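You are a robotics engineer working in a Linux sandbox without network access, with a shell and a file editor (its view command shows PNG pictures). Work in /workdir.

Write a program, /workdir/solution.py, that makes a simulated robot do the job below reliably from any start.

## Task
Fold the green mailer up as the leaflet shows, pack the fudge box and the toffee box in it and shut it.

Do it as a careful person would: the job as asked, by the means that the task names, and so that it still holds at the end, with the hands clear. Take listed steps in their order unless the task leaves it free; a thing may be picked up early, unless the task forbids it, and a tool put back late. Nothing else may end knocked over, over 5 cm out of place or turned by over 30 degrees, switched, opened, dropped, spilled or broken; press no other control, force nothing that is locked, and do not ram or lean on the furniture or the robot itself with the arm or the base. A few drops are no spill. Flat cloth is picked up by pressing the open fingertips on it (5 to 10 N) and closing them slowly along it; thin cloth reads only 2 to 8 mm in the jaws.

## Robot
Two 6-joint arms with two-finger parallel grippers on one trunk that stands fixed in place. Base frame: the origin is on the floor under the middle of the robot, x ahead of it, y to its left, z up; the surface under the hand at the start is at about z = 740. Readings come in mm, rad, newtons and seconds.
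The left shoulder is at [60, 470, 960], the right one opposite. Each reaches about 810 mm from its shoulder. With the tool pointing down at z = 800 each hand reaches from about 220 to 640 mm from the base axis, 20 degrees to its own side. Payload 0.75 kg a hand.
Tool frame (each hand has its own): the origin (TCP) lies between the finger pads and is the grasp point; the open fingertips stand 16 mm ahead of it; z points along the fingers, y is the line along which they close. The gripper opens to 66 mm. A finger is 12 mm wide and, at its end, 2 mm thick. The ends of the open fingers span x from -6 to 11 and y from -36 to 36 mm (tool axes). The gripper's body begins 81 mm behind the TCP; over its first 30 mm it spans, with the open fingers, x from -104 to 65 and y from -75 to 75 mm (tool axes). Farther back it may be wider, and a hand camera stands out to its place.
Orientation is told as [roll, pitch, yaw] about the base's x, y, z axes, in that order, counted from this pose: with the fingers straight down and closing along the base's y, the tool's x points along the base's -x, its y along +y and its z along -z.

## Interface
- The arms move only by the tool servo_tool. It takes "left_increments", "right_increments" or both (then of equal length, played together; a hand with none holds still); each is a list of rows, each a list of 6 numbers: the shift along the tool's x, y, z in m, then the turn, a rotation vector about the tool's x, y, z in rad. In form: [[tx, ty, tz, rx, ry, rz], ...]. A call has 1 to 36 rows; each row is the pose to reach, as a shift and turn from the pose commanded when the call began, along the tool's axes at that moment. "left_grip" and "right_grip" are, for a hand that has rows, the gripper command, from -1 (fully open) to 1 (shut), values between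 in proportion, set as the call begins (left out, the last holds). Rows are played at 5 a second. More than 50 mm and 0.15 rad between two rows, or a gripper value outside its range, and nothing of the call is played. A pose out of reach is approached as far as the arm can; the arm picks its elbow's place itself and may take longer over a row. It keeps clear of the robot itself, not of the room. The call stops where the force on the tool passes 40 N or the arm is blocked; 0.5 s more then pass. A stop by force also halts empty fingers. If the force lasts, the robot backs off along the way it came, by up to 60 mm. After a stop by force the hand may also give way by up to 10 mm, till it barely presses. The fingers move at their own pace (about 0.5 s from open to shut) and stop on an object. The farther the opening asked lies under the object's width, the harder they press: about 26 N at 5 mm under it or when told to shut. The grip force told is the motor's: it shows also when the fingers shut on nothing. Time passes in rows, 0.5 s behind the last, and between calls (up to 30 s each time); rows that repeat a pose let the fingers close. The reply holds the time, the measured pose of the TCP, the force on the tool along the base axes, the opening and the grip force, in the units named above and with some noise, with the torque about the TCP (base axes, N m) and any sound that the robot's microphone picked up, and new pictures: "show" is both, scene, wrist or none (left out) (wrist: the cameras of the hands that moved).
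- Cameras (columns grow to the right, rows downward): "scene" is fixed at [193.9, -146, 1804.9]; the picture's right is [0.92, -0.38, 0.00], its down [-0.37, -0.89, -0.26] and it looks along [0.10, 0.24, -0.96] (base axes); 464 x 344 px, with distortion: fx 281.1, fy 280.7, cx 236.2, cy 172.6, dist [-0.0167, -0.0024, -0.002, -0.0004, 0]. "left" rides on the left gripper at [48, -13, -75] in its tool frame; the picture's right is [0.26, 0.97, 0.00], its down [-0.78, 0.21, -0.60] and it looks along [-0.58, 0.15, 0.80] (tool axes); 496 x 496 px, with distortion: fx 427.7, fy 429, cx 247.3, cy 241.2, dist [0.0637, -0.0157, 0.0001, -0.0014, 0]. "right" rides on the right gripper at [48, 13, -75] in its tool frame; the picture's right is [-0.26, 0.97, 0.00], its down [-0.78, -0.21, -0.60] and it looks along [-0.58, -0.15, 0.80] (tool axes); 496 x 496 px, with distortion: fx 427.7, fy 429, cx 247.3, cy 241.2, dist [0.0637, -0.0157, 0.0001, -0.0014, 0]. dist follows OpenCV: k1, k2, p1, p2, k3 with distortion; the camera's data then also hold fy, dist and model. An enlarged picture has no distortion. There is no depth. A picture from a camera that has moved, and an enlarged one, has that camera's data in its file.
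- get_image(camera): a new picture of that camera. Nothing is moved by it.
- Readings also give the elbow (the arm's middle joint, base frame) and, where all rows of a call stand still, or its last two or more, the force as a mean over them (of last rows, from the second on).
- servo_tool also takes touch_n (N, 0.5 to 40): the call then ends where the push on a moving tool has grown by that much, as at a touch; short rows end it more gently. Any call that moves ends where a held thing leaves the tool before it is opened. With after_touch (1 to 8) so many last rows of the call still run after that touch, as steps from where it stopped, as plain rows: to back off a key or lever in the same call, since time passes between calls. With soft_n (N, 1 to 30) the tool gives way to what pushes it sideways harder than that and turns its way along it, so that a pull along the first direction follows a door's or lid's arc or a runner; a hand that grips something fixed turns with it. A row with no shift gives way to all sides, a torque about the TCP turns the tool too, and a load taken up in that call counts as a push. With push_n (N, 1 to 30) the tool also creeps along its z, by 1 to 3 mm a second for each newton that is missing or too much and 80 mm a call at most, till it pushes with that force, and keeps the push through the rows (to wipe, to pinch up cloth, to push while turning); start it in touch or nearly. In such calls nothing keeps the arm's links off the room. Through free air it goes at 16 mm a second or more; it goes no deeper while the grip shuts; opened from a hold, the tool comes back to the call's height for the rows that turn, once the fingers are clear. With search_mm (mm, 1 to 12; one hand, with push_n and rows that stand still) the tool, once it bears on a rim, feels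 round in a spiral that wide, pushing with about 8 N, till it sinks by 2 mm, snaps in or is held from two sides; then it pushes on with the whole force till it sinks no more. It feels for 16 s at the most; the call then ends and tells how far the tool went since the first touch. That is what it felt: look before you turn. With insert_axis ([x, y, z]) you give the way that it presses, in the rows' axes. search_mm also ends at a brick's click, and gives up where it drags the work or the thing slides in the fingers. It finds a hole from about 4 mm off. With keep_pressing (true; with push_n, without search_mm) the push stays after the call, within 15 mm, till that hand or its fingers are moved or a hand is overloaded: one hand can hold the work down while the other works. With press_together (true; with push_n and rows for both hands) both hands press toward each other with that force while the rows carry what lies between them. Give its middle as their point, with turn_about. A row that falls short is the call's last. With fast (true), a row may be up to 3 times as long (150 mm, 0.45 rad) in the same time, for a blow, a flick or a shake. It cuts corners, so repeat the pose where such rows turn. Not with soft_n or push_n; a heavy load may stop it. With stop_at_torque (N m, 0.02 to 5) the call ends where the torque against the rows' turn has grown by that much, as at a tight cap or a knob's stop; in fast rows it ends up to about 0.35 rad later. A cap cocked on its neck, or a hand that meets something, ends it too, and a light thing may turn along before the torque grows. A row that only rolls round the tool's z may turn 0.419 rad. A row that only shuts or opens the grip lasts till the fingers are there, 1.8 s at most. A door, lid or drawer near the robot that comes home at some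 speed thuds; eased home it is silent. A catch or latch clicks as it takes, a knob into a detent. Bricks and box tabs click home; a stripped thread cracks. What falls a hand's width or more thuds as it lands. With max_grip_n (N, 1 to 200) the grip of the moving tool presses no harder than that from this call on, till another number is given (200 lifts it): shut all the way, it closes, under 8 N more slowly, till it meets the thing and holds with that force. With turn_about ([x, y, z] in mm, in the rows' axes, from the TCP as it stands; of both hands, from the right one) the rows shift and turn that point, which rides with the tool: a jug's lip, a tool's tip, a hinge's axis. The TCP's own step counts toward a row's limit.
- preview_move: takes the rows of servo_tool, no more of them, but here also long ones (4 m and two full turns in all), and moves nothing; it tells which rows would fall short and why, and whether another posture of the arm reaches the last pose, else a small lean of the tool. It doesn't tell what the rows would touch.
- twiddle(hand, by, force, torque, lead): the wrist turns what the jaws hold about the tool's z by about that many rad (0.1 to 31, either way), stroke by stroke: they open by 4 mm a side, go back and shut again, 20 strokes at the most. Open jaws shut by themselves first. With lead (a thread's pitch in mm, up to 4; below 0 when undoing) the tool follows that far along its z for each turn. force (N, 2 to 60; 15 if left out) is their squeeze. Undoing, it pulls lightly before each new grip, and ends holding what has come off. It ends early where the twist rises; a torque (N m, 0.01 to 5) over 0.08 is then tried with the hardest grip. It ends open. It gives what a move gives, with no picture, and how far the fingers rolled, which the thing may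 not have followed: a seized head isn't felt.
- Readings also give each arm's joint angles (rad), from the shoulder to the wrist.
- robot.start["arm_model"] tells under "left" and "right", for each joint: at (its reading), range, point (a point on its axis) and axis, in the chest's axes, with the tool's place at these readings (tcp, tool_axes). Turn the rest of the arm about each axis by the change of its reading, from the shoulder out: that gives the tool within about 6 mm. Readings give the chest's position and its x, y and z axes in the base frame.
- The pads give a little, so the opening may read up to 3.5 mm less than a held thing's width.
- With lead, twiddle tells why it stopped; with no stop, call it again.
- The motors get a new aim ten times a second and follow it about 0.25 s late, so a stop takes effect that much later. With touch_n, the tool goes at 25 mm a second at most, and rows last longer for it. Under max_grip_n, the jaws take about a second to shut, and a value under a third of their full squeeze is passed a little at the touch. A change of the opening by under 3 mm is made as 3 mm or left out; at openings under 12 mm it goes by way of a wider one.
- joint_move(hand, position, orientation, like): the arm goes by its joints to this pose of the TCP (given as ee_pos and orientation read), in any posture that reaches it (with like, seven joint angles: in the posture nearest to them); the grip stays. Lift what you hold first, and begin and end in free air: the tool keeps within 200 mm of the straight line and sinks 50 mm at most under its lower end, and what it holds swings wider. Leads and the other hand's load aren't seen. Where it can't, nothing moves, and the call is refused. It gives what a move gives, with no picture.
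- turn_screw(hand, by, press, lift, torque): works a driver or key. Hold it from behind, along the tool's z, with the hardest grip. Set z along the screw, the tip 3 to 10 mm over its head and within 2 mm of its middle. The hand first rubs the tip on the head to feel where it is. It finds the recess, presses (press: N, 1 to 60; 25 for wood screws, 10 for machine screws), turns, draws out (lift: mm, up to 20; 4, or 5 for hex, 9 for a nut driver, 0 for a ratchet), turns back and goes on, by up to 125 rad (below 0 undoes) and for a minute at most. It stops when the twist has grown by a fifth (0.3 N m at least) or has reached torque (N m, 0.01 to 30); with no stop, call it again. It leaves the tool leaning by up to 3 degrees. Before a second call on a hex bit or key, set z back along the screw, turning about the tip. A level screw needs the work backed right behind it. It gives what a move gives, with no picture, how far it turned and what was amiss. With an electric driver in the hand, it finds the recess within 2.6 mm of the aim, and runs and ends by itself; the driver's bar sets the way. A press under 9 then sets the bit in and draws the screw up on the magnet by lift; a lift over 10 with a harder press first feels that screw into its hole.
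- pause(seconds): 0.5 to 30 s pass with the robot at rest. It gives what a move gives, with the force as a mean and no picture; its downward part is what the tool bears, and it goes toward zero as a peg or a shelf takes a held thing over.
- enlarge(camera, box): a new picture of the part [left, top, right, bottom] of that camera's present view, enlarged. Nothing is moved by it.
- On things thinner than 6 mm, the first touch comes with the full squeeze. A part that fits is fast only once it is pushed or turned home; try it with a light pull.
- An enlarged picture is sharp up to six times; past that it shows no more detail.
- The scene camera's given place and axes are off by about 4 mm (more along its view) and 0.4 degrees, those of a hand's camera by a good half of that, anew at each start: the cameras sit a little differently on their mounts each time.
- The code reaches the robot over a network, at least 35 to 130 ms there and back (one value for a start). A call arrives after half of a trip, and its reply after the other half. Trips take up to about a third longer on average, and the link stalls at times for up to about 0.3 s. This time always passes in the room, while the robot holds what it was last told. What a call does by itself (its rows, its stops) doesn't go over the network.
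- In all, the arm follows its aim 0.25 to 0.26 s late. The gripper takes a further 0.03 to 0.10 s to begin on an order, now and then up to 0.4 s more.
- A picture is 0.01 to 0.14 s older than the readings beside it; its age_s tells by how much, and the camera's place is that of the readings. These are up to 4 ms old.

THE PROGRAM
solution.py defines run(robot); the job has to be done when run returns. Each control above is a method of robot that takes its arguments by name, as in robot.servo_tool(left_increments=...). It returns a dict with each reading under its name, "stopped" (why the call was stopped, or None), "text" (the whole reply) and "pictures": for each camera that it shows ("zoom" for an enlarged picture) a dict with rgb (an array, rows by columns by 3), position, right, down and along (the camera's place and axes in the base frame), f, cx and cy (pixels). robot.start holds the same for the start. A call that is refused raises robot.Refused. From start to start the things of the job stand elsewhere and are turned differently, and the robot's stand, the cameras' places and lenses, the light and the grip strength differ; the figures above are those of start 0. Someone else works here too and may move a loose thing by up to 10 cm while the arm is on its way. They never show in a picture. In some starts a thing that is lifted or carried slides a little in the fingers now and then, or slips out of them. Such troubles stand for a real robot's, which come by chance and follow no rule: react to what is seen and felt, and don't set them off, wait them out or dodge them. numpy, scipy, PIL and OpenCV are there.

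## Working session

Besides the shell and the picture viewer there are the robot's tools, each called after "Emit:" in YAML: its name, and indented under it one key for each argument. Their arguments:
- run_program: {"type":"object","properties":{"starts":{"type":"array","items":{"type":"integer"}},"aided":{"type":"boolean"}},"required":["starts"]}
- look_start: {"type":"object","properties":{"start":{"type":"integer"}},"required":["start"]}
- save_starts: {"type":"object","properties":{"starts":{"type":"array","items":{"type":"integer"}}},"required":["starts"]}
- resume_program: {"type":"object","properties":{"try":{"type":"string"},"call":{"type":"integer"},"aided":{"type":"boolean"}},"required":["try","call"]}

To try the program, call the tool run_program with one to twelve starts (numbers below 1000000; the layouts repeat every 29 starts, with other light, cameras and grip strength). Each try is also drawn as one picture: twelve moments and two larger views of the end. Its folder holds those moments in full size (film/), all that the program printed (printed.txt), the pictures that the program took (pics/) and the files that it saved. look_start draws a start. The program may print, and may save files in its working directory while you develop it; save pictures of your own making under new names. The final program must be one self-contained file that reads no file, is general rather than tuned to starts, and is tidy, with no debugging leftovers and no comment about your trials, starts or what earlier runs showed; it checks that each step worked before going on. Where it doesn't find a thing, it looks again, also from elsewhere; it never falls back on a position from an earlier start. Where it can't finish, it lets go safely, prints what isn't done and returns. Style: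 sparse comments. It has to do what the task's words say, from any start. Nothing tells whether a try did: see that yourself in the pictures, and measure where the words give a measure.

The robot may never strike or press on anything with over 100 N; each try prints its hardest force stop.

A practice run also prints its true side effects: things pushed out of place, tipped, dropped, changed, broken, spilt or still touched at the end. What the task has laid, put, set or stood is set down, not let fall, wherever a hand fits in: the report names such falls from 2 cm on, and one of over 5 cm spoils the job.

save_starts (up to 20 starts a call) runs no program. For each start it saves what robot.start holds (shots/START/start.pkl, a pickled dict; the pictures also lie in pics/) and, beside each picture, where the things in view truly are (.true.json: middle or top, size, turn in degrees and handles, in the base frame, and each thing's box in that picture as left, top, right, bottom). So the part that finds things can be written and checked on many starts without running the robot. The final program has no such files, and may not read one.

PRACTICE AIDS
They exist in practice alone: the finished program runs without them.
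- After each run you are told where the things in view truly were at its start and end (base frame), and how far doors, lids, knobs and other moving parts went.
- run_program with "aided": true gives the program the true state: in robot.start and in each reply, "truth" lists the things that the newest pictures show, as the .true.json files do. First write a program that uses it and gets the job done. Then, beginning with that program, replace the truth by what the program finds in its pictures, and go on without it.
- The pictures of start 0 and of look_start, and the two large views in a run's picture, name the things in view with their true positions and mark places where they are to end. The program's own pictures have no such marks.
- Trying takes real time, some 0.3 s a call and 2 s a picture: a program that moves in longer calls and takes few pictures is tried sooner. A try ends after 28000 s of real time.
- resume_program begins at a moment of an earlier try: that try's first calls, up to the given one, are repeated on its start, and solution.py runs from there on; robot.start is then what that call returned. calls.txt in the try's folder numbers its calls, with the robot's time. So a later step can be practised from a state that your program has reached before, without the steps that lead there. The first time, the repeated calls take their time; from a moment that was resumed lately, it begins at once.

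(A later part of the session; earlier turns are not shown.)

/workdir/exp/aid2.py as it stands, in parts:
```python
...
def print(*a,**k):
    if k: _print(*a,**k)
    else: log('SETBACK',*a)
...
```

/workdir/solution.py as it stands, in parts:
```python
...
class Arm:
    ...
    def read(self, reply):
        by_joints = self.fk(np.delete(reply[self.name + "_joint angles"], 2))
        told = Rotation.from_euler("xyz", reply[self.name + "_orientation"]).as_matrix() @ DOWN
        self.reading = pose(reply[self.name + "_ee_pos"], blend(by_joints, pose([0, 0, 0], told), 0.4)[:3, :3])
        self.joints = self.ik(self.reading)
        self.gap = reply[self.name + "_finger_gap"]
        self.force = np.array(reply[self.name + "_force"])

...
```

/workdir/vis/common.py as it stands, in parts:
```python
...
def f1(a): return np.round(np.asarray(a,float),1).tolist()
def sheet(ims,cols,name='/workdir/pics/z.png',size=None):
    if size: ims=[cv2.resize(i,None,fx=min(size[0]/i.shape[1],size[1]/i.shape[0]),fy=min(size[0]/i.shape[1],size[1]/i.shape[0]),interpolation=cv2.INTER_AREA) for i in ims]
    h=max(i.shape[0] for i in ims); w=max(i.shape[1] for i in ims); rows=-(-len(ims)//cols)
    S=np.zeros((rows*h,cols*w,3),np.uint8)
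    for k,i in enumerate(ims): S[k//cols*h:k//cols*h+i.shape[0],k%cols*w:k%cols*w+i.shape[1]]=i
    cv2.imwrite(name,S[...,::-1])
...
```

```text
truly, parts that move: green mailer right back ear turns from 90 (shut) to 0 (open) degrees: 0 at the start, -13.4 to 145.7 on the way, 89.6 at the end; green mailer right outer wall turns from 90 (shut) to 0 (open) degrees: 0 at the start, 0 to 90.4 on the way, 89.7 at the end; green mailer right wall top turns from 90 (shut) to 0 (open) degrees: 0 at the start, 0 to 101.6 on the way, 94.9 at the end; green mailer back wall turns from 90 (shut) to 0 (open) degrees: -0 at the start, -0 to 114.7 on the way, 91.1 at the end; green mailer right inner wall turns from 90 (shut) to 0 (open) degrees: 0 at the start, 0 to 110.6 on the way, 85.5 at the end; green mailer right lid wing turns from 90 (shut) to 0 (open) degrees: 0 at the start, 0 to 159.4 on the way, 94.4 at the end; green mailer right front ear turns from 90 (shut) to 0 (open) degrees: -0 at the start, -22.4 to 148 on the way, 89.6 at the end; green mailer lid turns from 90 (shut) to 0 (open) degrees: 0 at the start, -55.5 to 90.9 on the way, 90.9 at the end
The mailer is folded, packed and shut.

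start 128: the program ran to its end; ended at 1086 s after 568 calls; force stops 0; side effects: none; picture: runs/082_start128/film.png
truly, at the start (base frame, mm): green mailer middle [296.0, 4.0, 741.0], turned -122.0 degrees; fudge box middle [343.0, 384.0, 751.0], turned -116.0 degrees; green mailer inside top [300.0, 2.0, 743.0], turned -122.0 degrees; toffee box middle [351.0, -400.0, 750.0], turned 39.0 degrees; green mailer left inner wall middle [412.0, 189.0, 741.0], turned to 0.0 degrees (shut 90.0, open 0.0); green mailer left wall top middle [393.0, 158.0, 741.0], turned to 0.0 degrees (shut 90.0, open 0.0); green mailer left outer wall middle [372.0, 125.0, 741.0], turned to 0.0 degrees (shut 90.0, open 0.0); green mailer right back ear middle [309.0, -163.0, 741.0], turned to 0.0 degrees (shut 90.0, open 0.0); green mailer back wall middle [382.0, -49.0, 741.0], turned to -0.0 degrees (shut 90.0, open 0.0); green mailer left front ear middle [284.0, 172.0, 741.0], turned to -0.0 degrees (shut 90.0, open 0.0); green mailer right outer wall middle [220.0, -117.0, 741.0], turned to 0.0 degrees (shut 90.0, open 0.0); green mailer right lid wing middle [402.0, -207.0, 741.0], turned to 0.0 degrees (shut 90.0, open 0.0); green mailer left back ear middle [453.0, 66.0, 741.0], turned to 0.0 degrees (shut 90.0, open 0.0); green mailer lid middle [466.0, -102.0, 741.0], turned to 0.0 degrees (shut 90.0, open 0.0); green mailer right wall top middle [200.0, -149.0, 741.0], turned to 0.0 degrees (shut 90.0, open 0.0); green mailer right inner wall middle [181.0, -180.0, 741.0], turned to 0.0 degrees (shut 90.0, open 0.0)
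truly, at the end (base frame, mm): green mailer middle [387.0, 1.0, 741.0], turned -90.0 degrees; green mailer left wall top middle [386.0, 106.0, 811.0], turned to 80.2 degrees (shut 90.0, open 0.0); green mailer right wall top middle [387.0, -104.0, 811.0], turned to 81.2 degrees (shut 90.0, open 0.0); green mailer left outer wall middle [386.0, 109.0, 776.0], turned to 89.7 degrees (shut 90.0, open 0.0); green mailer left inner wall middle [386.0, 102.0, 778.0], turned to 99.1 degrees (shut 90.0, open 0.0); green mailer left lid wing middle [387.0, 97.0, 782.0], turned to 91.4 degrees (shut 90.0, open 0.0); green mailer right outer wall middle [387.0, -108.0, 776.0], turned to 89.7 degrees (shut 90.0, open 0.0); green mailer right inner wall middle [387.0, -101.0, 778.0], turned to 98.2 degrees (shut 90.0, open 0.0); green mailer right lid wing middle [387.0, -96.0, 782.0], turned to 91.7 degrees (shut 90.0, open 0.0); green mailer lid middle [387.0, 1.0, 808.0], turned to 90.9 degrees (shut 90.0, open 0.0); green mailer tuck flap middle [323.0, 1.0, 775.0], turned to 88.7 degrees (shut 90.0, open 0.0); green mailer front wall middle [320.0, 1.0, 776.0], turned to 89.2 degrees (shut 90.0, open 0.0); green mailer back wall middle [452.0, 1.0, 776.0], turned to 91.1 degrees (shut 90.0, open 0.0); mailer leaflet middle [780.0, 116.0, 873.0], turned -95.0 degrees
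truly, parts that move: green mailer left inner wall turns from 90 (shut) to 0 (open) degrees: 0 at the start, 0 to 109.6 on the way, 99.1 at the end; green mailer left wall top turns from 90 (shut) to 0 (open) degrees: 0 at the start, 0 to 100.7 on the way, 80.2 at the end; green mailer left outer wall turns from 90 (shut) to 0 (open) degrees: 0 at the start, 0 to 90 on the way, 89.7 at the end; green mailer right back ear turns from 90 (shut) to 0 (open) degrees: 0 at the start, -13.4 to 143.8 on the way, 89.6 at the end; green mailer back wall turns from 90 (shut) to 0 (open) degrees: -0 at the start, -0 to 115.7 on the way, 91.1 at the end; green mailer left front ear turns from 90 (shut) to 0 (open) degrees: -0 at the start, -17 to 147.6 on the way, 89.6 at the end; green mailer right outer wall turns from 90 (shut) to 0 (open) degrees: 0 at the start, 0 to 90.3 on the way, 89.7 at the end; green mailer right lid wing turns from 90 (shut) to 0 (open) degrees: 0 at the start, 0 to 154.9 on the way, 91.7 at the end
The mailer is folded, packed and shut.

start 129: the program ran to its end; ended at 1090 s after 545 calls; force stops 0; side effects: none; picture: runs/082_start129/film.png
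truly, at the start (base frame, mm): green mailer middle [260.0, -1.0, 741.0], turned -70.0 degrees; fudge box middle [315.0, 338.0, 751.0], turned -90.0 degrees; green mailer inside top [264.0, 0.0, 743.0], turned -70.0 degrees; toffee box middle [278.0, -367.0, 750.0], turned 24.0 degrees; green mailer left back ear middle [309.0, 160.0, 741.0], turned to 0.0 degrees (shut 90.0, open 0.0); green mailer back wall middle [356.0, 33.0, 741.0], turned to -0.0 degrees (shut 90.0, open 0.0); green mailer left lid wing middle [409.0, 183.0, 741.0], turned to 0.0 degrees (shut 90.0, open 0.0); green mailer lid middle [449.0, 67.0, 741.0], turned to 0.0 degrees (shut 90.0, open 0.0); green mailer left outer wall middle [212.0, 134.0, 741.0], turned to 0.0 degrees (shut 90.0, open 0.0); green mailer right outer wall middle [308.0, -136.0, 741.0], turned to 0.0 degrees (shut 90.0, open 0.0); green mailer right wall top middle [321.0, -171.0, 741.0], turned to 0.0 degrees (shut 90.0, open 0.0); green mailer left wall top middle [199.0, 169.0, 741.0], turned to 0.0 degrees (shut 90.0, open 0.0); green mailer right inner wall middle [334.0, -206.0, 741.0], turned to 0.0 degrees (shut 90.0, open 0.0); green mailer right back ear middle [400.0, -94.0, 741.0], turned to 0.0 degrees (shut 90.0, open 0.0); green mailer left inner wall middle [187.0, 204.0, 741.0], turned to 0.0 degrees (shut 90.0, open 0.0); green mailer right front ear middle [212.0, -162.0, 741.0], turned to -0.0 degrees (shut 90.0, open 0.0)
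truly, at the end (base frame, mm): green mailer middle [397.0, 1.0, 741.0], turned -92.0 degrees; green mailer right wall top middle [393.0, -104.0, 810.0], turned to 90.4 degrees (shut 90.0, open 0.0); green mailer left wall top middle [401.0, 106.0, 811.0], turned to 80.5 degrees (shut 90.0, open 0.0); green mailer right outer wall middle [393.0, -107.0, 776.0], turned to 89.6 degrees (shut 90.0, open 0.0); green mailer left outer wall middle [401.0, 110.0, 776.0], turned to 89.7 degrees (shut 90.0, open 0.0); green mailer right inner wall middle [394.0, -100.0, 776.0], turned to 89.0 degrees (shut 90.0, open 0.0); green mailer right lid wing middle [394.0, -95.0, 782.0], turned to 92.5 degrees (shut 90.0, open 0.0); green mailer left inner wall middle [400.0, 103.0, 778.0], turned to 98.9 degrees (shut 90.0, open 0.0); green mailer left lid wing middle [400.0, 97.0, 782.0], turned to 92.2 degrees (shut 90.0, open 0.0); green mailer lid middle [397.0, 1.0, 808.0], turned to 90.9 degrees (shut 90.0, open 0.0); green mailer front wall middle [330.0, 4.0, 776.0], turned to 89.2 degrees (shut 90.0, open 0.0); green mailer tuck flap middle [333.0, 3.0, 775.0], turned to 88.7 degrees (shut 90.0, open 0.0); green mailer back wall middle [463.0, -1.0, 776.0], turned to 91.1 degrees (shut 90.0, open 0.0)
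truly, parts that move: green mailer left back ear turns from 90 (shut) to 0 (open) degrees: 0 at the start, -27.9 to 142.7 on the way, 89.6 at the end; green mailer back wall turns from 90 (shut) to 0 (open) degrees: -0 at the start, -0 to 113.1 on the way, 91.1 at the end; green mailer left lid wing turns from 90 (shut) to 0 (open) degrees: 0 at the start, -10 to 156.9 on the way, 92.2 at the end; green mailer lid turns from 90 (shut) to 0 (open) degrees: 0 at the start, -53.2 to 90.9 on the way, 90.9 at the end; green mailer left outer wall turns from 90 (shut) to 0 (open) degrees: 0 at the start, 0 to 90.4 on the way, 89.7 at the end; green mailer right outer wall turns from 90 (shut) to 0 (open) degrees: 0 at the start, 0 to 90.3 on the way, 89.6 at the end; green mailer right wall top turns from 90 (shut) to 0 (open) degrees: 0 at the start, 0 to 101.7 on the way, 90.4 at the end; green mailer left wall top turns from 90 (shut) to 0 (open) degrees: 0 at the start, 0 to 100.9 on the way, 80.5 at the end
The mailer is folded, packed and shut.

start 130: the program ran to its end; ended at 1154 s after 594 calls; force stops 0; side effects: none; picture: runs/082_start130/film.png
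truly, at the start (base frame, mm): green mailer middle [263.0, 106.0, 741.0], turned -82.0 degrees; fudge box middle [287.0, 459.0, 751.0], turned -128.0 degrees; green mailer inside top [267.0, 106.0, 743.0], turned -82.0 degrees; toffee box middle [298.0, -252.0, 750.0], turned -148.0 degrees; green mailer right outer wall middle [284.0, -36.0, 741.0], turned to 0.0 degrees (shut 90.0, open 0.0); green mailer right wall top middle [290.0, -73.0, 741.0], turned to 0.0 degrees (shut 90.0, open 0.0); green mailer right back ear middle [382.0, -13.0, 741.0], turned to 0.0 degrees (shut 90.0, open 0.0); green mailer right front ear middle [184.0, -43.0, 741.0], turned to -0.0 degrees (shut 90.0, open 0.0); green mailer right inner wall middle [295.0, -110.0, 741.0], turned to 0.0 degrees (shut 90.0, open 0.0); green mailer left lid wing middle [444.0, 257.0, 741.0], turned to 0.0 degrees (shut 90.0, open 0.0); green mailer left back ear middle [342.0, 254.0, 741.0], turned to 0.0 degrees (shut 90.0, open 0.0); green mailer back wall middle [363.0, 121.0, 741.0], turned to -0.0 degrees (shut 90.0, open 0.0); green mailer front wall middle [163.0, 91.0, 741.0], turned to 0.0 degrees (shut 90.0, open 0.0); green mailer left inner wall middle [231.0, 321.0, 741.0], turned to 0.0 degrees (shut 90.0, open 0.0); green mailer left wall top middle [236.0, 285.0, 741.0], turned to 0.0 degrees (shut 90.0, open 0.0); green mailer left outer wall middle [242.0, 247.0, 741.0], turned to 0.0 degrees (shut 90.0, open 0.0)
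truly, at the end (base frame, mm): green mailer middle [385.0, 4.0, 741.0], turned -90.0 degrees; green mailer left wall top middle [385.0, 109.0, 811.0], turned to 86.1 degrees (shut 90.0, open 0.0); green mailer right wall top middle [385.0, -101.0, 811.0], turned to 87.9 degrees (shut 90.0, open 0.0); green mailer left outer wall middle [385.0, 113.0, 776.0], turned to 89.6 degrees (shut 90.0, open 0.0); green mailer left inner wall middle [385.0, 106.0, 777.0], turned to 93.3 degrees (shut 90.0, open 0.0); green mailer left lid wing middle [385.0, 100.0, 782.0], turned to 93.3 degrees (shut 90.0, open 0.0); green mailer right outer wall middle [385.0, -104.0, 776.0], turned to 89.6 degrees (shut 90.0, open 0.0); green mailer right inner wall middle [385.0, -97.0, 777.0], turned to 91.5 degrees (shut 90.0, open 0.0); green mailer right lid wing middle [385.0, -92.0, 782.0], turned to 92.7 degrees (shut 90.0, open 0.0); green mailer lid middle [385.0, 4.0, 808.0], turned to 90.9 degrees (shut 90.0, open 0.0); green mailer tuck flap middle [321.0, 4.0, 775.0], turned to 88.7 degrees (shut 90.0, open 0.0); green mailer front wall middle [318.0, 4.0, 776.0], turned to 89.2 degrees (shut 90.0, open 0.0); green mailer back wall middle [451.0, 4.0, 776.0], turned to 91.1 degrees (shut 90.0, open 0.0); mailer leaflet middle [738.0, 148.0, 873.0], turned -91.0 degrees
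truly, parts that move: green mailer right outer wall turns from 90 (shut) to 0 (open) degrees: 0 at the start, 0 to 90.4 on the way, 89.6 at the end; green mailer right wall top turns from 90 (shut) to 0 (open) degrees: 0 at the start, 0 to 100.1 on the way, 87.9 at the end; green mailer right back ear turns from 90 (shut) to 0 (open) degrees: 0 at the start, -12.2 to 144.3 on the way, 89.6 at the end; green mailer right front ear turns from 90 (shut) to 0 (open) degrees: -0 at the start, -23.9 to 148 on the way, 89.6 at the end; green mailer right inner wall turns from 90 (shut) to 0 (open) degrees: 0 at the start, 0 to 105 on the way, 91.5 at the end; green mailer left lid wing turns from 90 (shut) to 0 (open) degrees: 0 at the start, -12.7 to 156.9 on the way, 93.3 at the end; green mailer left back ear turns from 90 (shut) to 0 (open) degrees: 0 at the start, -26.8 to 145.9 on the way, 89.6 at the end; green mailer back wall turns from 90 (shut) to 0 (open) degrees: -0 at the start, -0 to 114.7 on the way, 91.1 at the end
The mailer is folded, packed and shut.

start 131: the program ran to its end; ended at 1144 s after 601 calls; force stops 0; side effects: none; picture: runs/082_start131/film.png
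truly, at the start (base frame, mm): green mailer middle [296.0, -104.0, 741.0], turned -68.0 degrees; fudge box middle [388.0, 326.0, 751.0], turned -117.0 degrees; green mailer inside top [300.0, -102.0, 743.0], turned -68.0 degrees; toffee box middle [436.0, -494.0, 750.0], turned 154.0 degrees; green mailer left back ear middle [340.0, 58.0, 741.0], turned to 0.0 degrees (shut 90.0, open 0.0); green mailer left lid wing middle [439.0, 84.0, 741.0], turned to 0.0 degrees (shut 90.0, open 0.0); green mailer right inner wall middle [376.0, -307.0, 741.0], turned to 0.0 degrees (shut 90.0, open 0.0); green mailer left outer wall middle [244.0, 29.0, 741.0], turned to 0.0 degrees (shut 90.0, open 0.0); green mailer left wall top middle [230.0, 64.0, 741.0], turned to 0.0 degrees (shut 90.0, open 0.0); green mailer right wall top middle [363.0, -272.0, 741.0], turned to 0.0 degrees (shut 90.0, open 0.0); green mailer left inner wall middle [216.0, 99.0, 741.0], turned to 0.0 degrees (shut 90.0, open 0.0); green mailer right back ear middle [439.0, -193.0, 741.0], turned to 0.0 degrees (shut 90.0, open 0.0); green mailer back wall middle [391.0, -67.0, 741.0], turned to -0.0 degrees (shut 90.0, open 0.0); green mailer right outer wall middle [349.0, -237.0, 741.0], turned to 0.0 degrees (shut 90.0, open 0.0); green mailer lid middle [483.0, -30.0, 741.0], turned to 0.0 degrees (shut 90.0, open 0.0); green mailer right lid wing middle [529.0, -144.0, 741.0], turned to 0.0 degrees (shut 90.0, open 0.0)
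truly, at the end (base frame, mm): green mailer middle [392.0, 7.0, 741.0], turned -89.0 degrees; green mailer left wall top middle [390.0, 112.0, 811.0], turned to 80.3 degrees (shut 90.0, open 0.0); green mailer right wall top middle [394.0, -98.0, 810.0], turned to 92.2 degrees (shut 90.0, open 0.0); green mailer left outer wall middle [390.0, 115.0, 776.0], turned to 89.7 degrees (shut 90.0, open 0.0); green mailer left front ear middle [353.0, 111.0, 775.0], turned to 89.6 degrees (shut 90.0, open 0.0); green mailer left inner wall middle [390.0, 108.0, 778.0], turned to 99.0 degrees (shut 90.0, open 0.0); green mailer left lid wing middle [390.0, 103.0, 782.0], turned to 91.3 degrees (shut 90.0, open 0.0); green mailer right front ear middle [358.0, -99.0, 775.0], turned to 89.6 degrees (shut 90.0, open 0.0); green mailer right outer wall middle [395.0, -102.0, 776.0], turned to 89.6 degrees (shut 90.0, open 0.0); green mailer right inner wall middle [394.0, -94.0, 776.0], turned to 87.2 degrees (shut 90.0, open 0.0); green mailer right lid wing middle [394.0, -89.0, 782.0], turned to 91.7 degrees (shut 90.0, open 0.0); green mailer lid middle [392.0, 7.0, 808.0], turned to 90.9 degrees (shut 90.0, open 0.0); green mailer tuck flap middle [328.0, 5.0, 775.0], turned to 88.7 degrees (shut 90.0, open 0.0); green mailer front wall middle [325.0, 5.0, 776.0], turned to 89.2 degrees (shut 90.0, open 0.0); green mailer back wall middle [458.0, 8.0, 776.0], turned to 91.1 degrees (shut 90.0, open 0.0)
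truly, parts that move: green mailer left back ear turns from 90 (shut) to 0 (open) degrees: 0 at the start, -25.8 to 141 on the way, 89.6 at the end; green mailer left lid wing turns from 90 (shut) to 0 (open) degrees: 0 at the start, -11.3 to 158.6 on the way, 91.3 at the end; green mailer right inner wall turns from 90 (shut) to 0 (open) degrees: 0 at the start, 0 to 110.6 on the way, 87.2 at the end; green mailer left outer wall turns from 90 (shut) to 0 (open) degrees: 0 at the start, -0.5 to 89.9 on the way, 89.7 at the end; green mailer left wall top turns from 90 (shut) to 0 (open) degrees: 0 at the start, 0 to 102 on the way, 80.3 at the end; green mailer right wall top turns from 90 (shut) to 0 (open) degrees: 0 at the start, 0 to 104.5 on the way, 92.2 at the end; green mailer left inner wall turns from 90 (shut) to 0 (open) degrees: 0 at the start, 0 to 109 on the way, 99 at the end; green mailer right back ear turns from 90 (shut) to 0 (open) degrees: 0 at the start, -11.6 to 144.1 on the way, 89.6 at the end
The mailer is folded, packed and shut.

start 133: the program ran to its end; ended at 1125 s after 590 calls; force stops 0; side effects: none; picture: runs/082_start133/film.png
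truly, at the start (base frame, mm): green mailer middle [349.0, 142.0, 741.0], turned -69.0 degrees; fudge box middle [402.0, 411.0, 751.0], turned -14.0 degrees; green mailer inside top [353.0, 143.0, 743.0], turned -69.0 degrees; toffee box middle [364.0, -302.0, 750.0], turned -85.0 degrees; green mailer right front ear middle [306.0, -21.0, 741.0], turned to -0.0 degrees (shut 90.0, open 0.0); green mailer right outer wall middle [401.0, 8.0, 741.0], turned to 0.0 degrees (shut 90.0, open 0.0); green mailer right wall top middle [415.0, -27.0, 741.0], turned to 0.0 degrees (shut 90.0, open 0.0); green mailer right inner wall middle [429.0, -62.0, 741.0], turned to 0.0 degrees (shut 90.0, open 0.0); green mailer front wall middle [255.0, 105.0, 741.0], turned to 0.0 degrees (shut 90.0, open 0.0); green mailer right back ear middle [491.0, 52.0, 741.0], turned to 0.0 degrees (shut 90.0, open 0.0); green mailer back wall middle [443.0, 179.0, 741.0], turned to -0.0 degrees (shut 90.0, open 0.0); green mailer left wall top middle [283.0, 310.0, 741.0], turned to 0.0 degrees (shut 90.0, open 0.0); green mailer left back ear middle [393.0, 304.0, 741.0], turned to 0.0 degrees (shut 90.0, open 0.0); green mailer left outer wall middle [297.0, 275.0, 741.0], turned to 0.0 degrees (shut 90.0, open 0.0); green mailer left inner wall middle [269.0, 345.0, 741.0], turned to 0.0 degrees (shut 90.0, open 0.0); green mailer right lid wing middle [582.0, 101.0, 741.0], turned to 0.0 degrees (shut 90.0, open 0.0)
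truly, at the end (base frame, mm): green mailer middle [383.0, 2.0, 741.0], turned -90.0 degrees; green mailer left wall top middle [383.0, 107.0, 811.0], turned to 80.4 degrees (shut 90.0, open 0.0); green mailer right wall top middle [383.0, -104.0, 811.0], turned to 80.4 degrees (shut 90.0, open 0.0); green mailer left outer wall middle [383.0, 110.0, 776.0], turned to 89.7 degrees (shut 90.0, open 0.0); green mailer left front ear middle [346.0, 107.0, 775.0], turned to 89.6 degrees (shut 90.0, open 0.0); green mailer left inner wall middle [383.0, 103.0, 778.0], turned to 99.0 degrees (shut 90.0, open 0.0); green mailer left lid wing middle [383.0, 97.0, 782.0], turned to 92.6 degrees (shut 90.0, open 0.0); green mailer right outer wall middle [383.0, -107.0, 776.0], turned to 89.7 degrees (shut 90.0, open 0.0); green mailer right front ear middle [346.0, -104.0, 775.0], turned to 89.6 degrees (shut 90.0, open 0.0); green mailer right inner wall middle [383.0, -100.0, 778.0], turned to 98.9 degrees (shut 90.0, open 0.0); green mailer right lid wing middle [383.0, -94.0, 782.0], turned to 93.6 degrees (shut 90.0, open 0.0); green mailer lid middle [383.0, 2.0, 808.0], turned to 90.9 degrees (shut 90.0, open 0.0); green mailer tuck flap middle [319.0, 2.0, 775.0], turned to 88.7 degrees (shut 90.0, open 0.0); green mailer front wall middle [316.0, 2.0, 776.0], turned to 89.2 degrees (shut 90.0, open 0.0); green mailer back wall middle [449.0, 2.0, 776.0], turned to 91.1 degrees (shut 90.0, open 0.0)
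truly, parts that move: green mailer right front ear turns from 90 (shut) to 0 (open) degrees: -0 at the start, -25.3 to 147.8 on the way, 89.6 at the end; green mailer right outer wall turns from 90 (shut) to 0 (open) degrees: 0 at the start, 0 to 90 on the way, 89.7 at the end; green mailer right wall top turns from 90 (shut) to 0 (open) degrees: 0 at the start, 0 to 99.6 on the way, 80.4 at the end; green mailer right inner wall turns from 90 (shut) to 0 (open) degrees: 0 at the start, 0 to 110.1 on the way, 98.9 at the end; green mailer front wall turns from 90 (shut) to 0 (open) degrees: 0 at the start, 0 to 145.6 on the way, 89.2 at the end; green mailer right back ear turns from 90 (shut) to 0 (open) degrees: 0 at the start, -14.8 to 142.1 on the way, 89.6 at the end; green mailer back wall turns from 90 (shut) to 0 (open) degrees: -0 at the start, -0 to 115.8 on the way, 91.1 at the end; green mailer left wall top turns from 90 (shut) to 0 (open) degrees: 0 at the start, 0 to 102.7 on the way, 80.4 at the end
The mailer is folded, packed and shut.

start 134: the program ran to its end; ended at 1137 s after 611 calls; force stops 0; side effects: none; picture: runs/082_start134/film.png
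truly, at the start (base frame, mm): green mailer middle [344.0, -173.0, 741.0], turned -119.0 degrees; fudge box middle [378.0, 340.0, 751.0], turned -25.0 degrees; green mailer inside top [347.0, -175.0, 743.0], turned -119.0 degrees; toffee box middle [402.0, -476.0, 750.0], turned 59.0 degrees; green mailer right back ear middle [365.0, -340.0, 741.0], turned to 0.0 degrees (shut 90.0, open 0.0); green mailer back wall middle [432.0, -223.0, 741.0], turned to -0.0 degrees (shut 90.0, open 0.0); green mailer right lid wing middle [459.0, -379.0, 741.0], turned to 0.0 degrees (shut 90.0, open 0.0); green mailer right outer wall middle [274.0, -298.0, 741.0], turned to 0.0 degrees (shut 90.0, open 0.0); green mailer right wall top middle [255.0, -331.0, 741.0], turned to 0.0 degrees (shut 90.0, open 0.0); green mailer lid middle [519.0, -271.0, 741.0], turned to 0.0 degrees (shut 90.0, open 0.0); green mailer right inner wall middle [237.0, -363.0, 741.0], turned to 0.0 degrees (shut 90.0, open 0.0); green mailer left front ear middle [323.0, -7.0, 741.0], turned to -0.0 degrees (shut 90.0, open 0.0); green mailer right front ear middle [191.0, -242.0, 741.0], turned to -0.0 degrees (shut 90.0, open 0.0); green mailer tuck flap middle [602.0, -318.0, 741.0], turned to -0.0 degrees (shut 90.0, open 0.0); green mailer left outer wall middle [414.0, -48.0, 741.0], turned to 0.0 degrees (shut 90.0, open 0.0); green mailer front wall middle [256.0, -124.0, 741.0], turned to 0.0 degrees (shut 90.0, open 0.0)
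truly, at the end (base frame, mm): green mailer middle [385.0, 8.0, 741.0], turned -88.0 degrees; green mailer left wall top middle [382.0, 113.0, 811.0], turned to 85.7 degrees (shut 90.0, open 0.0); green mailer right wall top middle [388.0, -98.0, 811.0], turned to 90.4 degrees (shut 90.0, open 0.0); green mailer left outer wall middle [382.0, 116.0, 776.0], turned to 89.6 degrees (shut 90.0, open 0.0); green mailer left inner wall middle [382.0, 109.0, 777.0], turned to 93.7 degrees (shut 90.0, open 0.0); green mailer right outer wall middle [388.0, -101.0, 776.0], turned to 89.6 degrees (shut 90.0, open 0.0); green mailer left lid wing middle [383.0, 103.0, 782.0], turned to 93.2 degrees (shut 90.0, open 0.0); green mailer right inner wall middle [388.0, -94.0, 776.0], turned to 89.0 degrees (shut 90.0, open 0.0); green mailer right lid wing middle [388.0, -88.0, 782.0], turned to 93.5 degrees (shut 90.0, open 0.0); green mailer lid middle [385.0, 8.0, 808.0], turned to 90.9 degrees (shut 90.0, open 0.0); green mailer tuck flap middle [321.0, 6.0, 775.0], turned to 88.7 degrees (shut 90.0, open 0.0); green mailer front wall middle [318.0, 6.0, 776.0], turned to 89.2 degrees (shut 90.0, open 0.0); green mailer back wall middle [451.0, 9.0, 776.0], turned to 91.1 degrees (shut 90.0, open 0.0)
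truly, parts that move: green mailer right back ear turns from 90 (shut) to 0 (open) degrees: 0 at the start, -12.8 to 146.2 on the way, 89.6 at the end; green mailer back wall turns from 90 (shut) to 0 (open) degrees: -0 at the start, -0 to 114.5 on the way, 91.1 at the end; green mailer right lid wing turns from 90 (shut) to 0 (open) degrees: 0 at the start, 0 to 156.8 on the way, 93.5 at the end; green mailer right outer wall turns from 90 (shut) to 0 (open) degrees: 0 at the start, 0 to 90.3 on the way, 89.6 at the end; green mailer right wall top turns from 90 (shut) to 0 (open) degrees: 0 at the start, 0 to 102.9 on the way, 90.4 at the end; green mailer lid turns from 90 (shut) to 0 (open) degrees: 0 at the start, -51 to 90.9 on the way, 90.9 at the end; green mailer right inner wall turns from 90 (shut) to 0 (open) degrees: 0 at the start, 0 to 110.2 on the way, 89 at the end; green mailer left front ear turns from 90 (shut) to 0 (open) degrees: -0 at the start, -18.2 to 147.8 on the way, 89.6 at the end
The mailer is folded, packed and shut.

start 135: the program ran to its end; ended at 1082 s after 560 calls; force stops 0; side effects: none; picture: runs/082_start135/film.png
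truly, at the start (base frame, mm): green mailer middle [261.0, 28.0, 741.0], turned -82.0 degrees; fudge box middle [276.0, 341.0, 751.0], turned -163.0 degrees; green mailer inside top [265.0, 29.0, 743.0], turned -82.0 degrees; toffee box middle [293.0, -373.0, 750.0], turned 44.0 degrees; green mailer right back ear middle [377.0, -92.0, 741.0], turned to 0.0 degrees (shut 90.0, open 0.0); green mailer right outer wall middle [280.0, -114.0, 741.0], turned to 0.0 degrees (shut 90.0, open 0.0); green mailer right wall top middle [285.0, -151.0, 741.0], turned to 0.0 degrees (shut 90.0, open 0.0); green mailer right inner wall middle [290.0, -188.0, 741.0], turned to 0.0 degrees (shut 90.0, open 0.0); green mailer left back ear middle [342.0, 175.0, 741.0], turned to 0.0 degrees (shut 90.0, open 0.0); green mailer left outer wall middle [242.0, 170.0, 741.0], turned to 0.0 degrees (shut 90.0, open 0.0); green mailer right lid wing middle [477.0, -67.0, 741.0], turned to 0.0 degrees (shut 90.0, open 0.0); green mailer back wall middle [361.0, 42.0, 741.0], turned to -0.0 degrees (shut 90.0, open 0.0); green mailer right front ear middle [180.0, -119.0, 741.0], turned to -0.0 degrees (shut 90.0, open 0.0); green mailer left wall top middle [237.0, 207.0, 741.0], turned to 0.0 degrees (shut 90.0, open 0.0); green mailer left lid wing middle [444.0, 177.0, 741.0], turned to 0.0 degrees (shut 90.0, open 0.0); green mailer left inner wall middle [232.0, 244.0, 741.0], turned to 0.0 degrees (shut 90.0, open 0.0)
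truly, at the end (base frame, mm): green mailer middle [386.0, 5.0, 741.0], turned -89.0 degrees; green mailer left wall top middle [385.0, 110.0, 811.0], turned to 81.5 degrees (shut 90.0, open 0.0); green mailer right wall top middle [387.0, -101.0, 811.0], turned to 81.0 degrees (shut 90.0, open 0.0); green mailer left outer wall middle [384.0, 113.0, 776.0], turned to 89.7 degrees (shut 90.0, open 0.0); green mailer left inner wall middle [385.0, 106.0, 777.0], turned to 97.8 degrees (shut 90.0, open 0.0); green mailer left lid wing middle [385.0, 100.0, 782.0], turned to 93.1 degrees (shut 90.0, open 0.0); green mailer right outer wall middle [387.0, -104.0, 776.0], turned to 89.7 degrees (shut 90.0, open 0.0); green mailer right front ear middle [350.0, -101.0, 775.0], turned to 89.6 degrees (shut 90.0, open 0.0); green mailer right inner wall middle [387.0, -97.0, 778.0], turned to 98.4 degrees (shut 90.0, open 0.0); green mailer right lid wing middle [387.0, -91.0, 782.0], turned to 93.1 degrees (shut 90.0, open 0.0); green mailer lid middle [386.0, 5.0, 808.0], turned to 90.9 degrees (shut 90.0, open 0.0); green mailer tuck flap middle [322.0, 4.0, 775.0], turned to 88.7 degrees (shut 90.0, open 0.0); green mailer front wall middle [319.0, 4.0, 776.0], turned to 89.2 degrees (shut 90.0, open 0.0); green mailer back wall middle [452.0, 5.0, 776.0], turned to 91.1 degrees (shut 90.0, open 0.0)
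truly, parts that move: green mailer right back ear turns from 90 (shut) to 0 (open) degrees: 0 at the start, -13 to 144.1 on the way, 89.6 at the end; green mailer right outer wall turns from 90 (shut) to 0 (open) degrees: 0 at the start, 0 to 89.9 on the way, 89.7 at the end; green mailer right wall top turns from 90 (shut) to 0 (open) degrees: 0 at the start, 0 to 101.3 on the way, 81 at the end; green mailer right inner wall turns from 90 (shut) to 0 (open) degrees: 0 at the start, 0 to 104.3 on the way, 98.4 at the end; green mailer left back ear turns from 90 (shut) to 0 (open) degrees: 0 at the start, -27.8 to 141.6 on the way, 89.6 at the end; green mailer left outer wall turns from 90 (shut) to 0 (open) degrees: 0 at the start, 0 to 90.4 on the way, 89.7 at the end; green mailer right lid wing turns from 90 (shut) to 0 (open) degrees: 0 at the start, 0 to 156.5 on the way, 93.1 at the end; green mailer back wall turns from 90 (shut) to 0 (open) degrees: -0 at the start, -0 to 115.1 on the way, 91.1 at the end
The mailer is folded, packed and shut.

start 136: the program ran to its end; ended at 1059 s after 547 calls; force stops 0; side effects: none; picture: runs/082_start136/film.png
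truly, at the start (base frame, mm): green mailer middle [276.0, 39.0, 741.0], turned -110.0 degrees; fudge box middle [372.0, 539.0, 751.0], turned -169.0 degrees; green mailer inside top [280.0, 37.0, 743.0], turned -110.0 degrees; toffee box middle [312.0, -302.0, 750.0], turned 76.0 degrees; green mailer right back ear middle [323.0, -122.0, 741.0], turned to 0.0 degrees (shut 90.0, open 0.0); green mailer left inner wall middle [351.0, 243.0, 741.0], turned to 0.0 degrees (shut 90.0, open 0.0); green mailer left wall top middle [338.0, 208.0, 741.0], turned to 0.0 degrees (shut 90.0, open 0.0); green mailer back wall middle [371.0, 4.0, 741.0], turned to -0.0 degrees (shut 90.0, open 0.0); green mailer left outer wall middle [325.0, 173.0, 741.0], turned to 0.0 degrees (shut 90.0, open 0.0); green mailer right lid wing middle [423.0, -146.0, 741.0], turned to 0.0 degrees (shut 90.0, open 0.0); green mailer right outer wall middle [227.0, -96.0, 741.0], turned to 0.0 degrees (shut 90.0, open 0.0); green mailer lid middle [464.0, -31.0, 741.0], turned to 0.0 degrees (shut 90.0, open 0.0); green mailer left back ear middle [416.0, 131.0, 741.0], turned to 0.0 degrees (shut 90.0, open 0.0); green mailer left front ear middle [229.0, 200.0, 741.0], turned to -0.0 degrees (shut 90.0, open 0.0); green mailer right wall top middle [213.0, -131.0, 741.0], turned to 0.0 degrees (shut 90.0, open 0.0); green mailer right inner wall middle [201.0, -166.0, 741.0], turned to 0.0 degrees (shut 90.0, open 0.0)
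truly, at the end (base frame, mm): green mailer middle [386.0, 5.0, 741.0], turned -88.0 degrees; green mailer left wall top middle [383.0, 111.0, 811.0], turned to 87.8 degrees (shut 90.0, open 0.0); green mailer right wall top middle [389.0, -100.0, 811.0], turned to 82.7 degrees (shut 90.0, open 0.0); green mailer left outer wall middle [383.0, 114.0, 776.0], turned to 89.6 degrees (shut 90.0, open 0.0); green mailer left front ear middle [346.0, 109.0, 775.0], turned to 89.6 degrees (shut 90.0, open 0.0); green mailer left inner wall middle [383.0, 107.0, 777.0], turned to 91.6 degrees (shut 90.0, open 0.0); green mailer left lid wing middle [383.0, 101.0, 782.0], turned to 93.6 degrees (shut 90.0, open 0.0); green mailer right outer wall middle [389.0, -103.0, 776.0], turned to 89.6 degrees (shut 90.0, open 0.0); green mailer right front ear middle [352.0, -101.0, 775.0], turned to 89.6 degrees (shut 90.0, open 0.0); green mailer right inner wall middle [389.0, -96.0, 777.0], turned to 96.7 degrees (shut 90.0, open 0.0); green mailer right lid wing middle [389.0, -90.0, 782.0], turned to 93.3 degrees (shut 90.0, open 0.0); green mailer lid middle [386.0, 5.0, 808.0], turned to 90.9 degrees (shut 90.0, open 0.0); green mailer tuck flap middle [322.0, 4.0, 775.0], turned to 88.7 degrees (shut 90.0, open 0.0); green mailer front wall middle [319.0, 4.0, 776.0], turned to 89.2 degrees (shut 90.0, open 0.0); green mailer back wall middle [452.0, 7.0, 776.0], turned to 91.1 degrees (shut 90.0, open 0.0)
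truly, parts that move: green mailer right back ear turns from 90 (shut) to 0 (open) degrees: 0 at the start, -13.3 to 143.4 on the way, 89.6 at the end; green mailer left inner wall turns from 90 (shut) to 0 (open) degrees: 0 at the start, 0 to 109.1 on the way, 91.6 at the end; green mailer left wall top turns from 90 (shut) to 0 (open) degrees: 0 at the start, 0 to 104 on the way, 87.8 at the end; green mailer back wall turns from 90 (shut) to 0 (open) degrees: -0 at the start, -0 to 115 on the way, 91.1 at the end; green mailer left outer wall turns from 90 (shut) to 0 (open) degrees: 0 at the start, 0 to 90 on the way, 89.6 at the end; green mailer right lid wing turns from 90 (shut) to 0 (open) degrees: 0 at the start, 0 to 157.3 on the way, 93.3 at the end; green mailer right outer wall turns from 90 (shut) to 0 (open) degrees: 0 at the start, 0 to 90.3 on the way, 89.6 at the end; green mailer lid turns from 90 (shut) to 0 (open) degrees: 0 at the start, -51.8 to 90.9 on the way, 90.9 at the end
The mailer is folded, packed and shut.

start 137: the program ran to its end; ended at 1147 s after 596 calls; force stops 0; side effects: none; picture: runs/082_start137/film.png
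truly, at the start (base frame, mm): green mailer middle [236.0, -61.0, 741.0], turned -95.0 degrees; fudge box middle [332.0, 302.0, 751.0], turned 173.0 degrees; green mailer inside top [240.0, -61.0, 743.0], turned -95.0 degrees; toffee box middle [275.0, -440.0, 750.0], turned -97.0 degrees; green mailer left back ear middle [348.0, 64.0, 741.0], turned to 0.0 degrees (shut 90.0, open 0.0); green mailer left outer wall middle [249.0, 82.0, 741.0], turned to 0.0 degrees (shut 90.0, open 0.0); green mailer left lid wing middle [448.0, 43.0, 741.0], turned to 0.0 degrees (shut 90.0, open 0.0); green mailer left wall top middle [253.0, 119.0, 741.0], turned to 0.0 degrees (shut 90.0, open 0.0); green mailer left inner wall middle [256.0, 156.0, 741.0], turned to 0.0 degrees (shut 90.0, open 0.0); green mailer back wall middle [336.0, -70.0, 741.0], turned to -0.0 degrees (shut 90.0, open 0.0); green mailer lid middle [435.0, -80.0, 741.0], turned to 0.0 degrees (shut 90.0, open 0.0); green mailer right back ear middle [322.0, -205.0, 741.0], turned to 0.0 degrees (shut 90.0, open 0.0); green mailer right lid wing middle [425.0, -202.0, 741.0], turned to 0.0 degrees (shut 90.0, open 0.0); green mailer right wall top middle [218.0, -241.0, 741.0], turned to 0.0 degrees (shut 90.0, open 0.0); green mailer right outer wall middle [222.0, -203.0, 741.0], turned to 0.0 degrees (shut 90.0, open 0.0); green mailer right inner wall middle [215.0, -278.0, 741.0], turned to 0.0 degrees (shut 90.0, open 0.0)
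truly, at the end (base frame, mm): green mailer middle [389.0, 7.0, 741.0], turned -90.0 degrees; green mailer left wall top middle [389.0, 113.0, 811.0], turned to 81.2 degrees (shut 90.0, open 0.0); green mailer right wall top middle [389.0, -98.0, 811.0], turned to 83.6 degrees (shut 90.0, open 0.0); green mailer left outer wall middle [389.0, 116.0, 776.0], turned to 89.7 degrees (shut 90.0, open 0.0); green mailer left inner wall middle [389.0, 109.0, 778.0], turned to 98.2 degrees (shut 90.0, open 0.0); green mailer left lid wing middle [389.0, 102.0, 782.0], turned to 94.7 degrees (shut 90.0, open 0.0); green mailer right outer wall middle [389.0, -101.0, 776.0], turned to 89.6 degrees (shut 90.0, open 0.0); green mailer right front ear middle [352.0, -98.0, 775.0], turned to 89.6 degrees (shut 90.0, open 0.0); green mailer right inner wall middle [389.0, -94.0, 777.0], turned to 95.8 degrees (shut 90.0, open 0.0); green mailer right lid wing middle [389.0, -88.0, 782.0], turned to 93.3 degrees (shut 90.0, open 0.0); green mailer lid middle [389.0, 7.0, 808.0], turned to 90.9 degrees (shut 90.0, open 0.0); green mailer front wall middle [322.0, 7.0, 776.0], turned to 89.2 degrees (shut 90.0, open 0.0); green mailer tuck flap middle [325.0, 7.0, 775.0], turned to 88.7 degrees (shut 90.0, open 0.0); green mailer back wall middle [454.0, 7.0, 776.0], turned to 91.1 degrees (shut 90.0, open 0.0)
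truly, parts that move: green mailer left back ear turns from 90 (shut) to 0 (open) degrees: 0 at the start, -26 to 141.9 on the way, 89.6 at the end; green mailer left outer wall turns from 90 (shut) to 0 (open) degrees: 0 at the start, -0.3 to 90.3 on the way, 89.7 at the end; green mailer left lid wing turns from 90 (shut) to 0 (open) degrees: 0 at the start, -11 to 159.5 on the way, 94.7 at the end; green mailer left wall top turns from 90 (shut) to 0 (open) degrees: 0 at the start, 0 to 101.8 on the way, 81.2 at the end; green mailer left inner wall turns from 90 (shut) to 0 (open) degrees: 0 at the start, 0 to 106.7 on the way, 98.2 at the end; green mailer back wall turns from 90 (shut) to 0 (open) degrees: -0 at the start, -0 to 115.6 on the way, 91.1 at the end; green mailer lid turns from 90 (shut) to 0 (open) degrees: 0 at the start, -50.1 to 90.9 on the way, 90.9 at the end; green mailer right back ear turns from 90 (shut) to 0 (open) degrees: 0 at the start, -11.7 to 143.9 on the way, 89.6 at the end
The mailer is folded, packed and shut.
```

```bash
cd /workdir; cmp solution.py runs/082_start125/solution.py && echo same file; cat runs/082_start*/printed.txt | sort | uniq -c; ls runs/082_start125/pics | grep png | tail -12 | tr '\n' ' '; python3 - <<'E'
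import glob,cv2,numpy as np
def fit(im,w,h):
    k=min(w/im.shape[1],h/im.shape[0]); im=cv2.resize(im,None,fx=k,fy=k,interpolation=cv2.INTER_AREA)
    o=np.zeros((h,w,3),np.uint8); o[:im.shape[0],:im.shape[1]]=im[:h,:w]; return o
tiles=[]
for d in sorted(glob.glob('/workdir/runs/082_start*')):
    z=sorted(glob.glob(d+'/pics/*zoom*.png'))
    t=np.hstack([fit(cv2.imread(z[-3]),200,190),fit(cv2.imread(z[-1]),200,190)])
    cv2.putText(t,d[-3:],(3,16),0,.55,(255,255,255),2); tiles.append(t)
cv2.imwrite('/workdir/pics/z.png',np.vstack([np.hstack(tiles[i:i+3]) for i in range(0,12,3)]))
E
```

```text
same file
     12 The mailer is folded, packed and shut.
645_zoom.png 646_left.png 647_right.png 648_right.png 651_zoom.png 652_left.png 653_right.png 665_zoom.png 666_left.png 687_zoom.png 688_left.png 689_right.png 
```

View /workdir/pics/z.png

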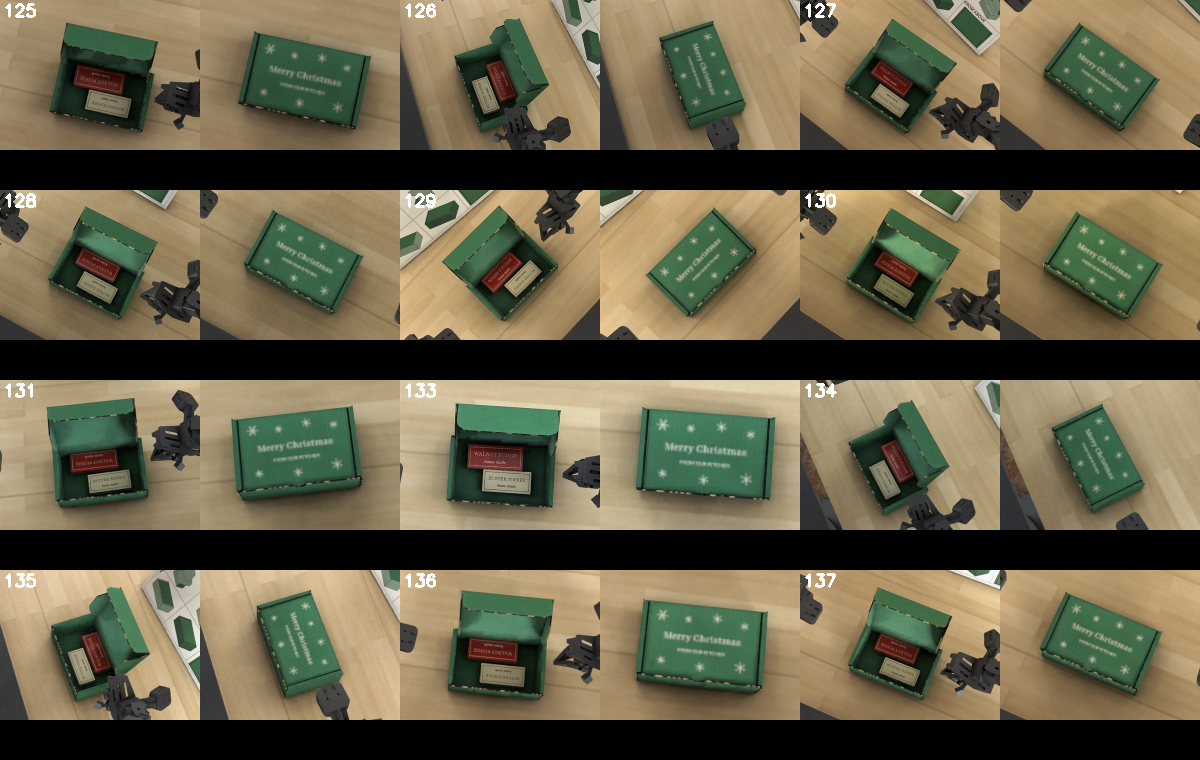

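```bash
cd /workdir && cmp solution.py runs/082_start125/solution.py && echo identical && python3 -c "import ast;ast.parse(open('solution.py').read());print('parses')" && wc -l solution.py && grep -nE "truth|open\(|pickle|imwrite|\.save\(" solution.py | head
```

```text
identical
parses
1610 solution.py
```

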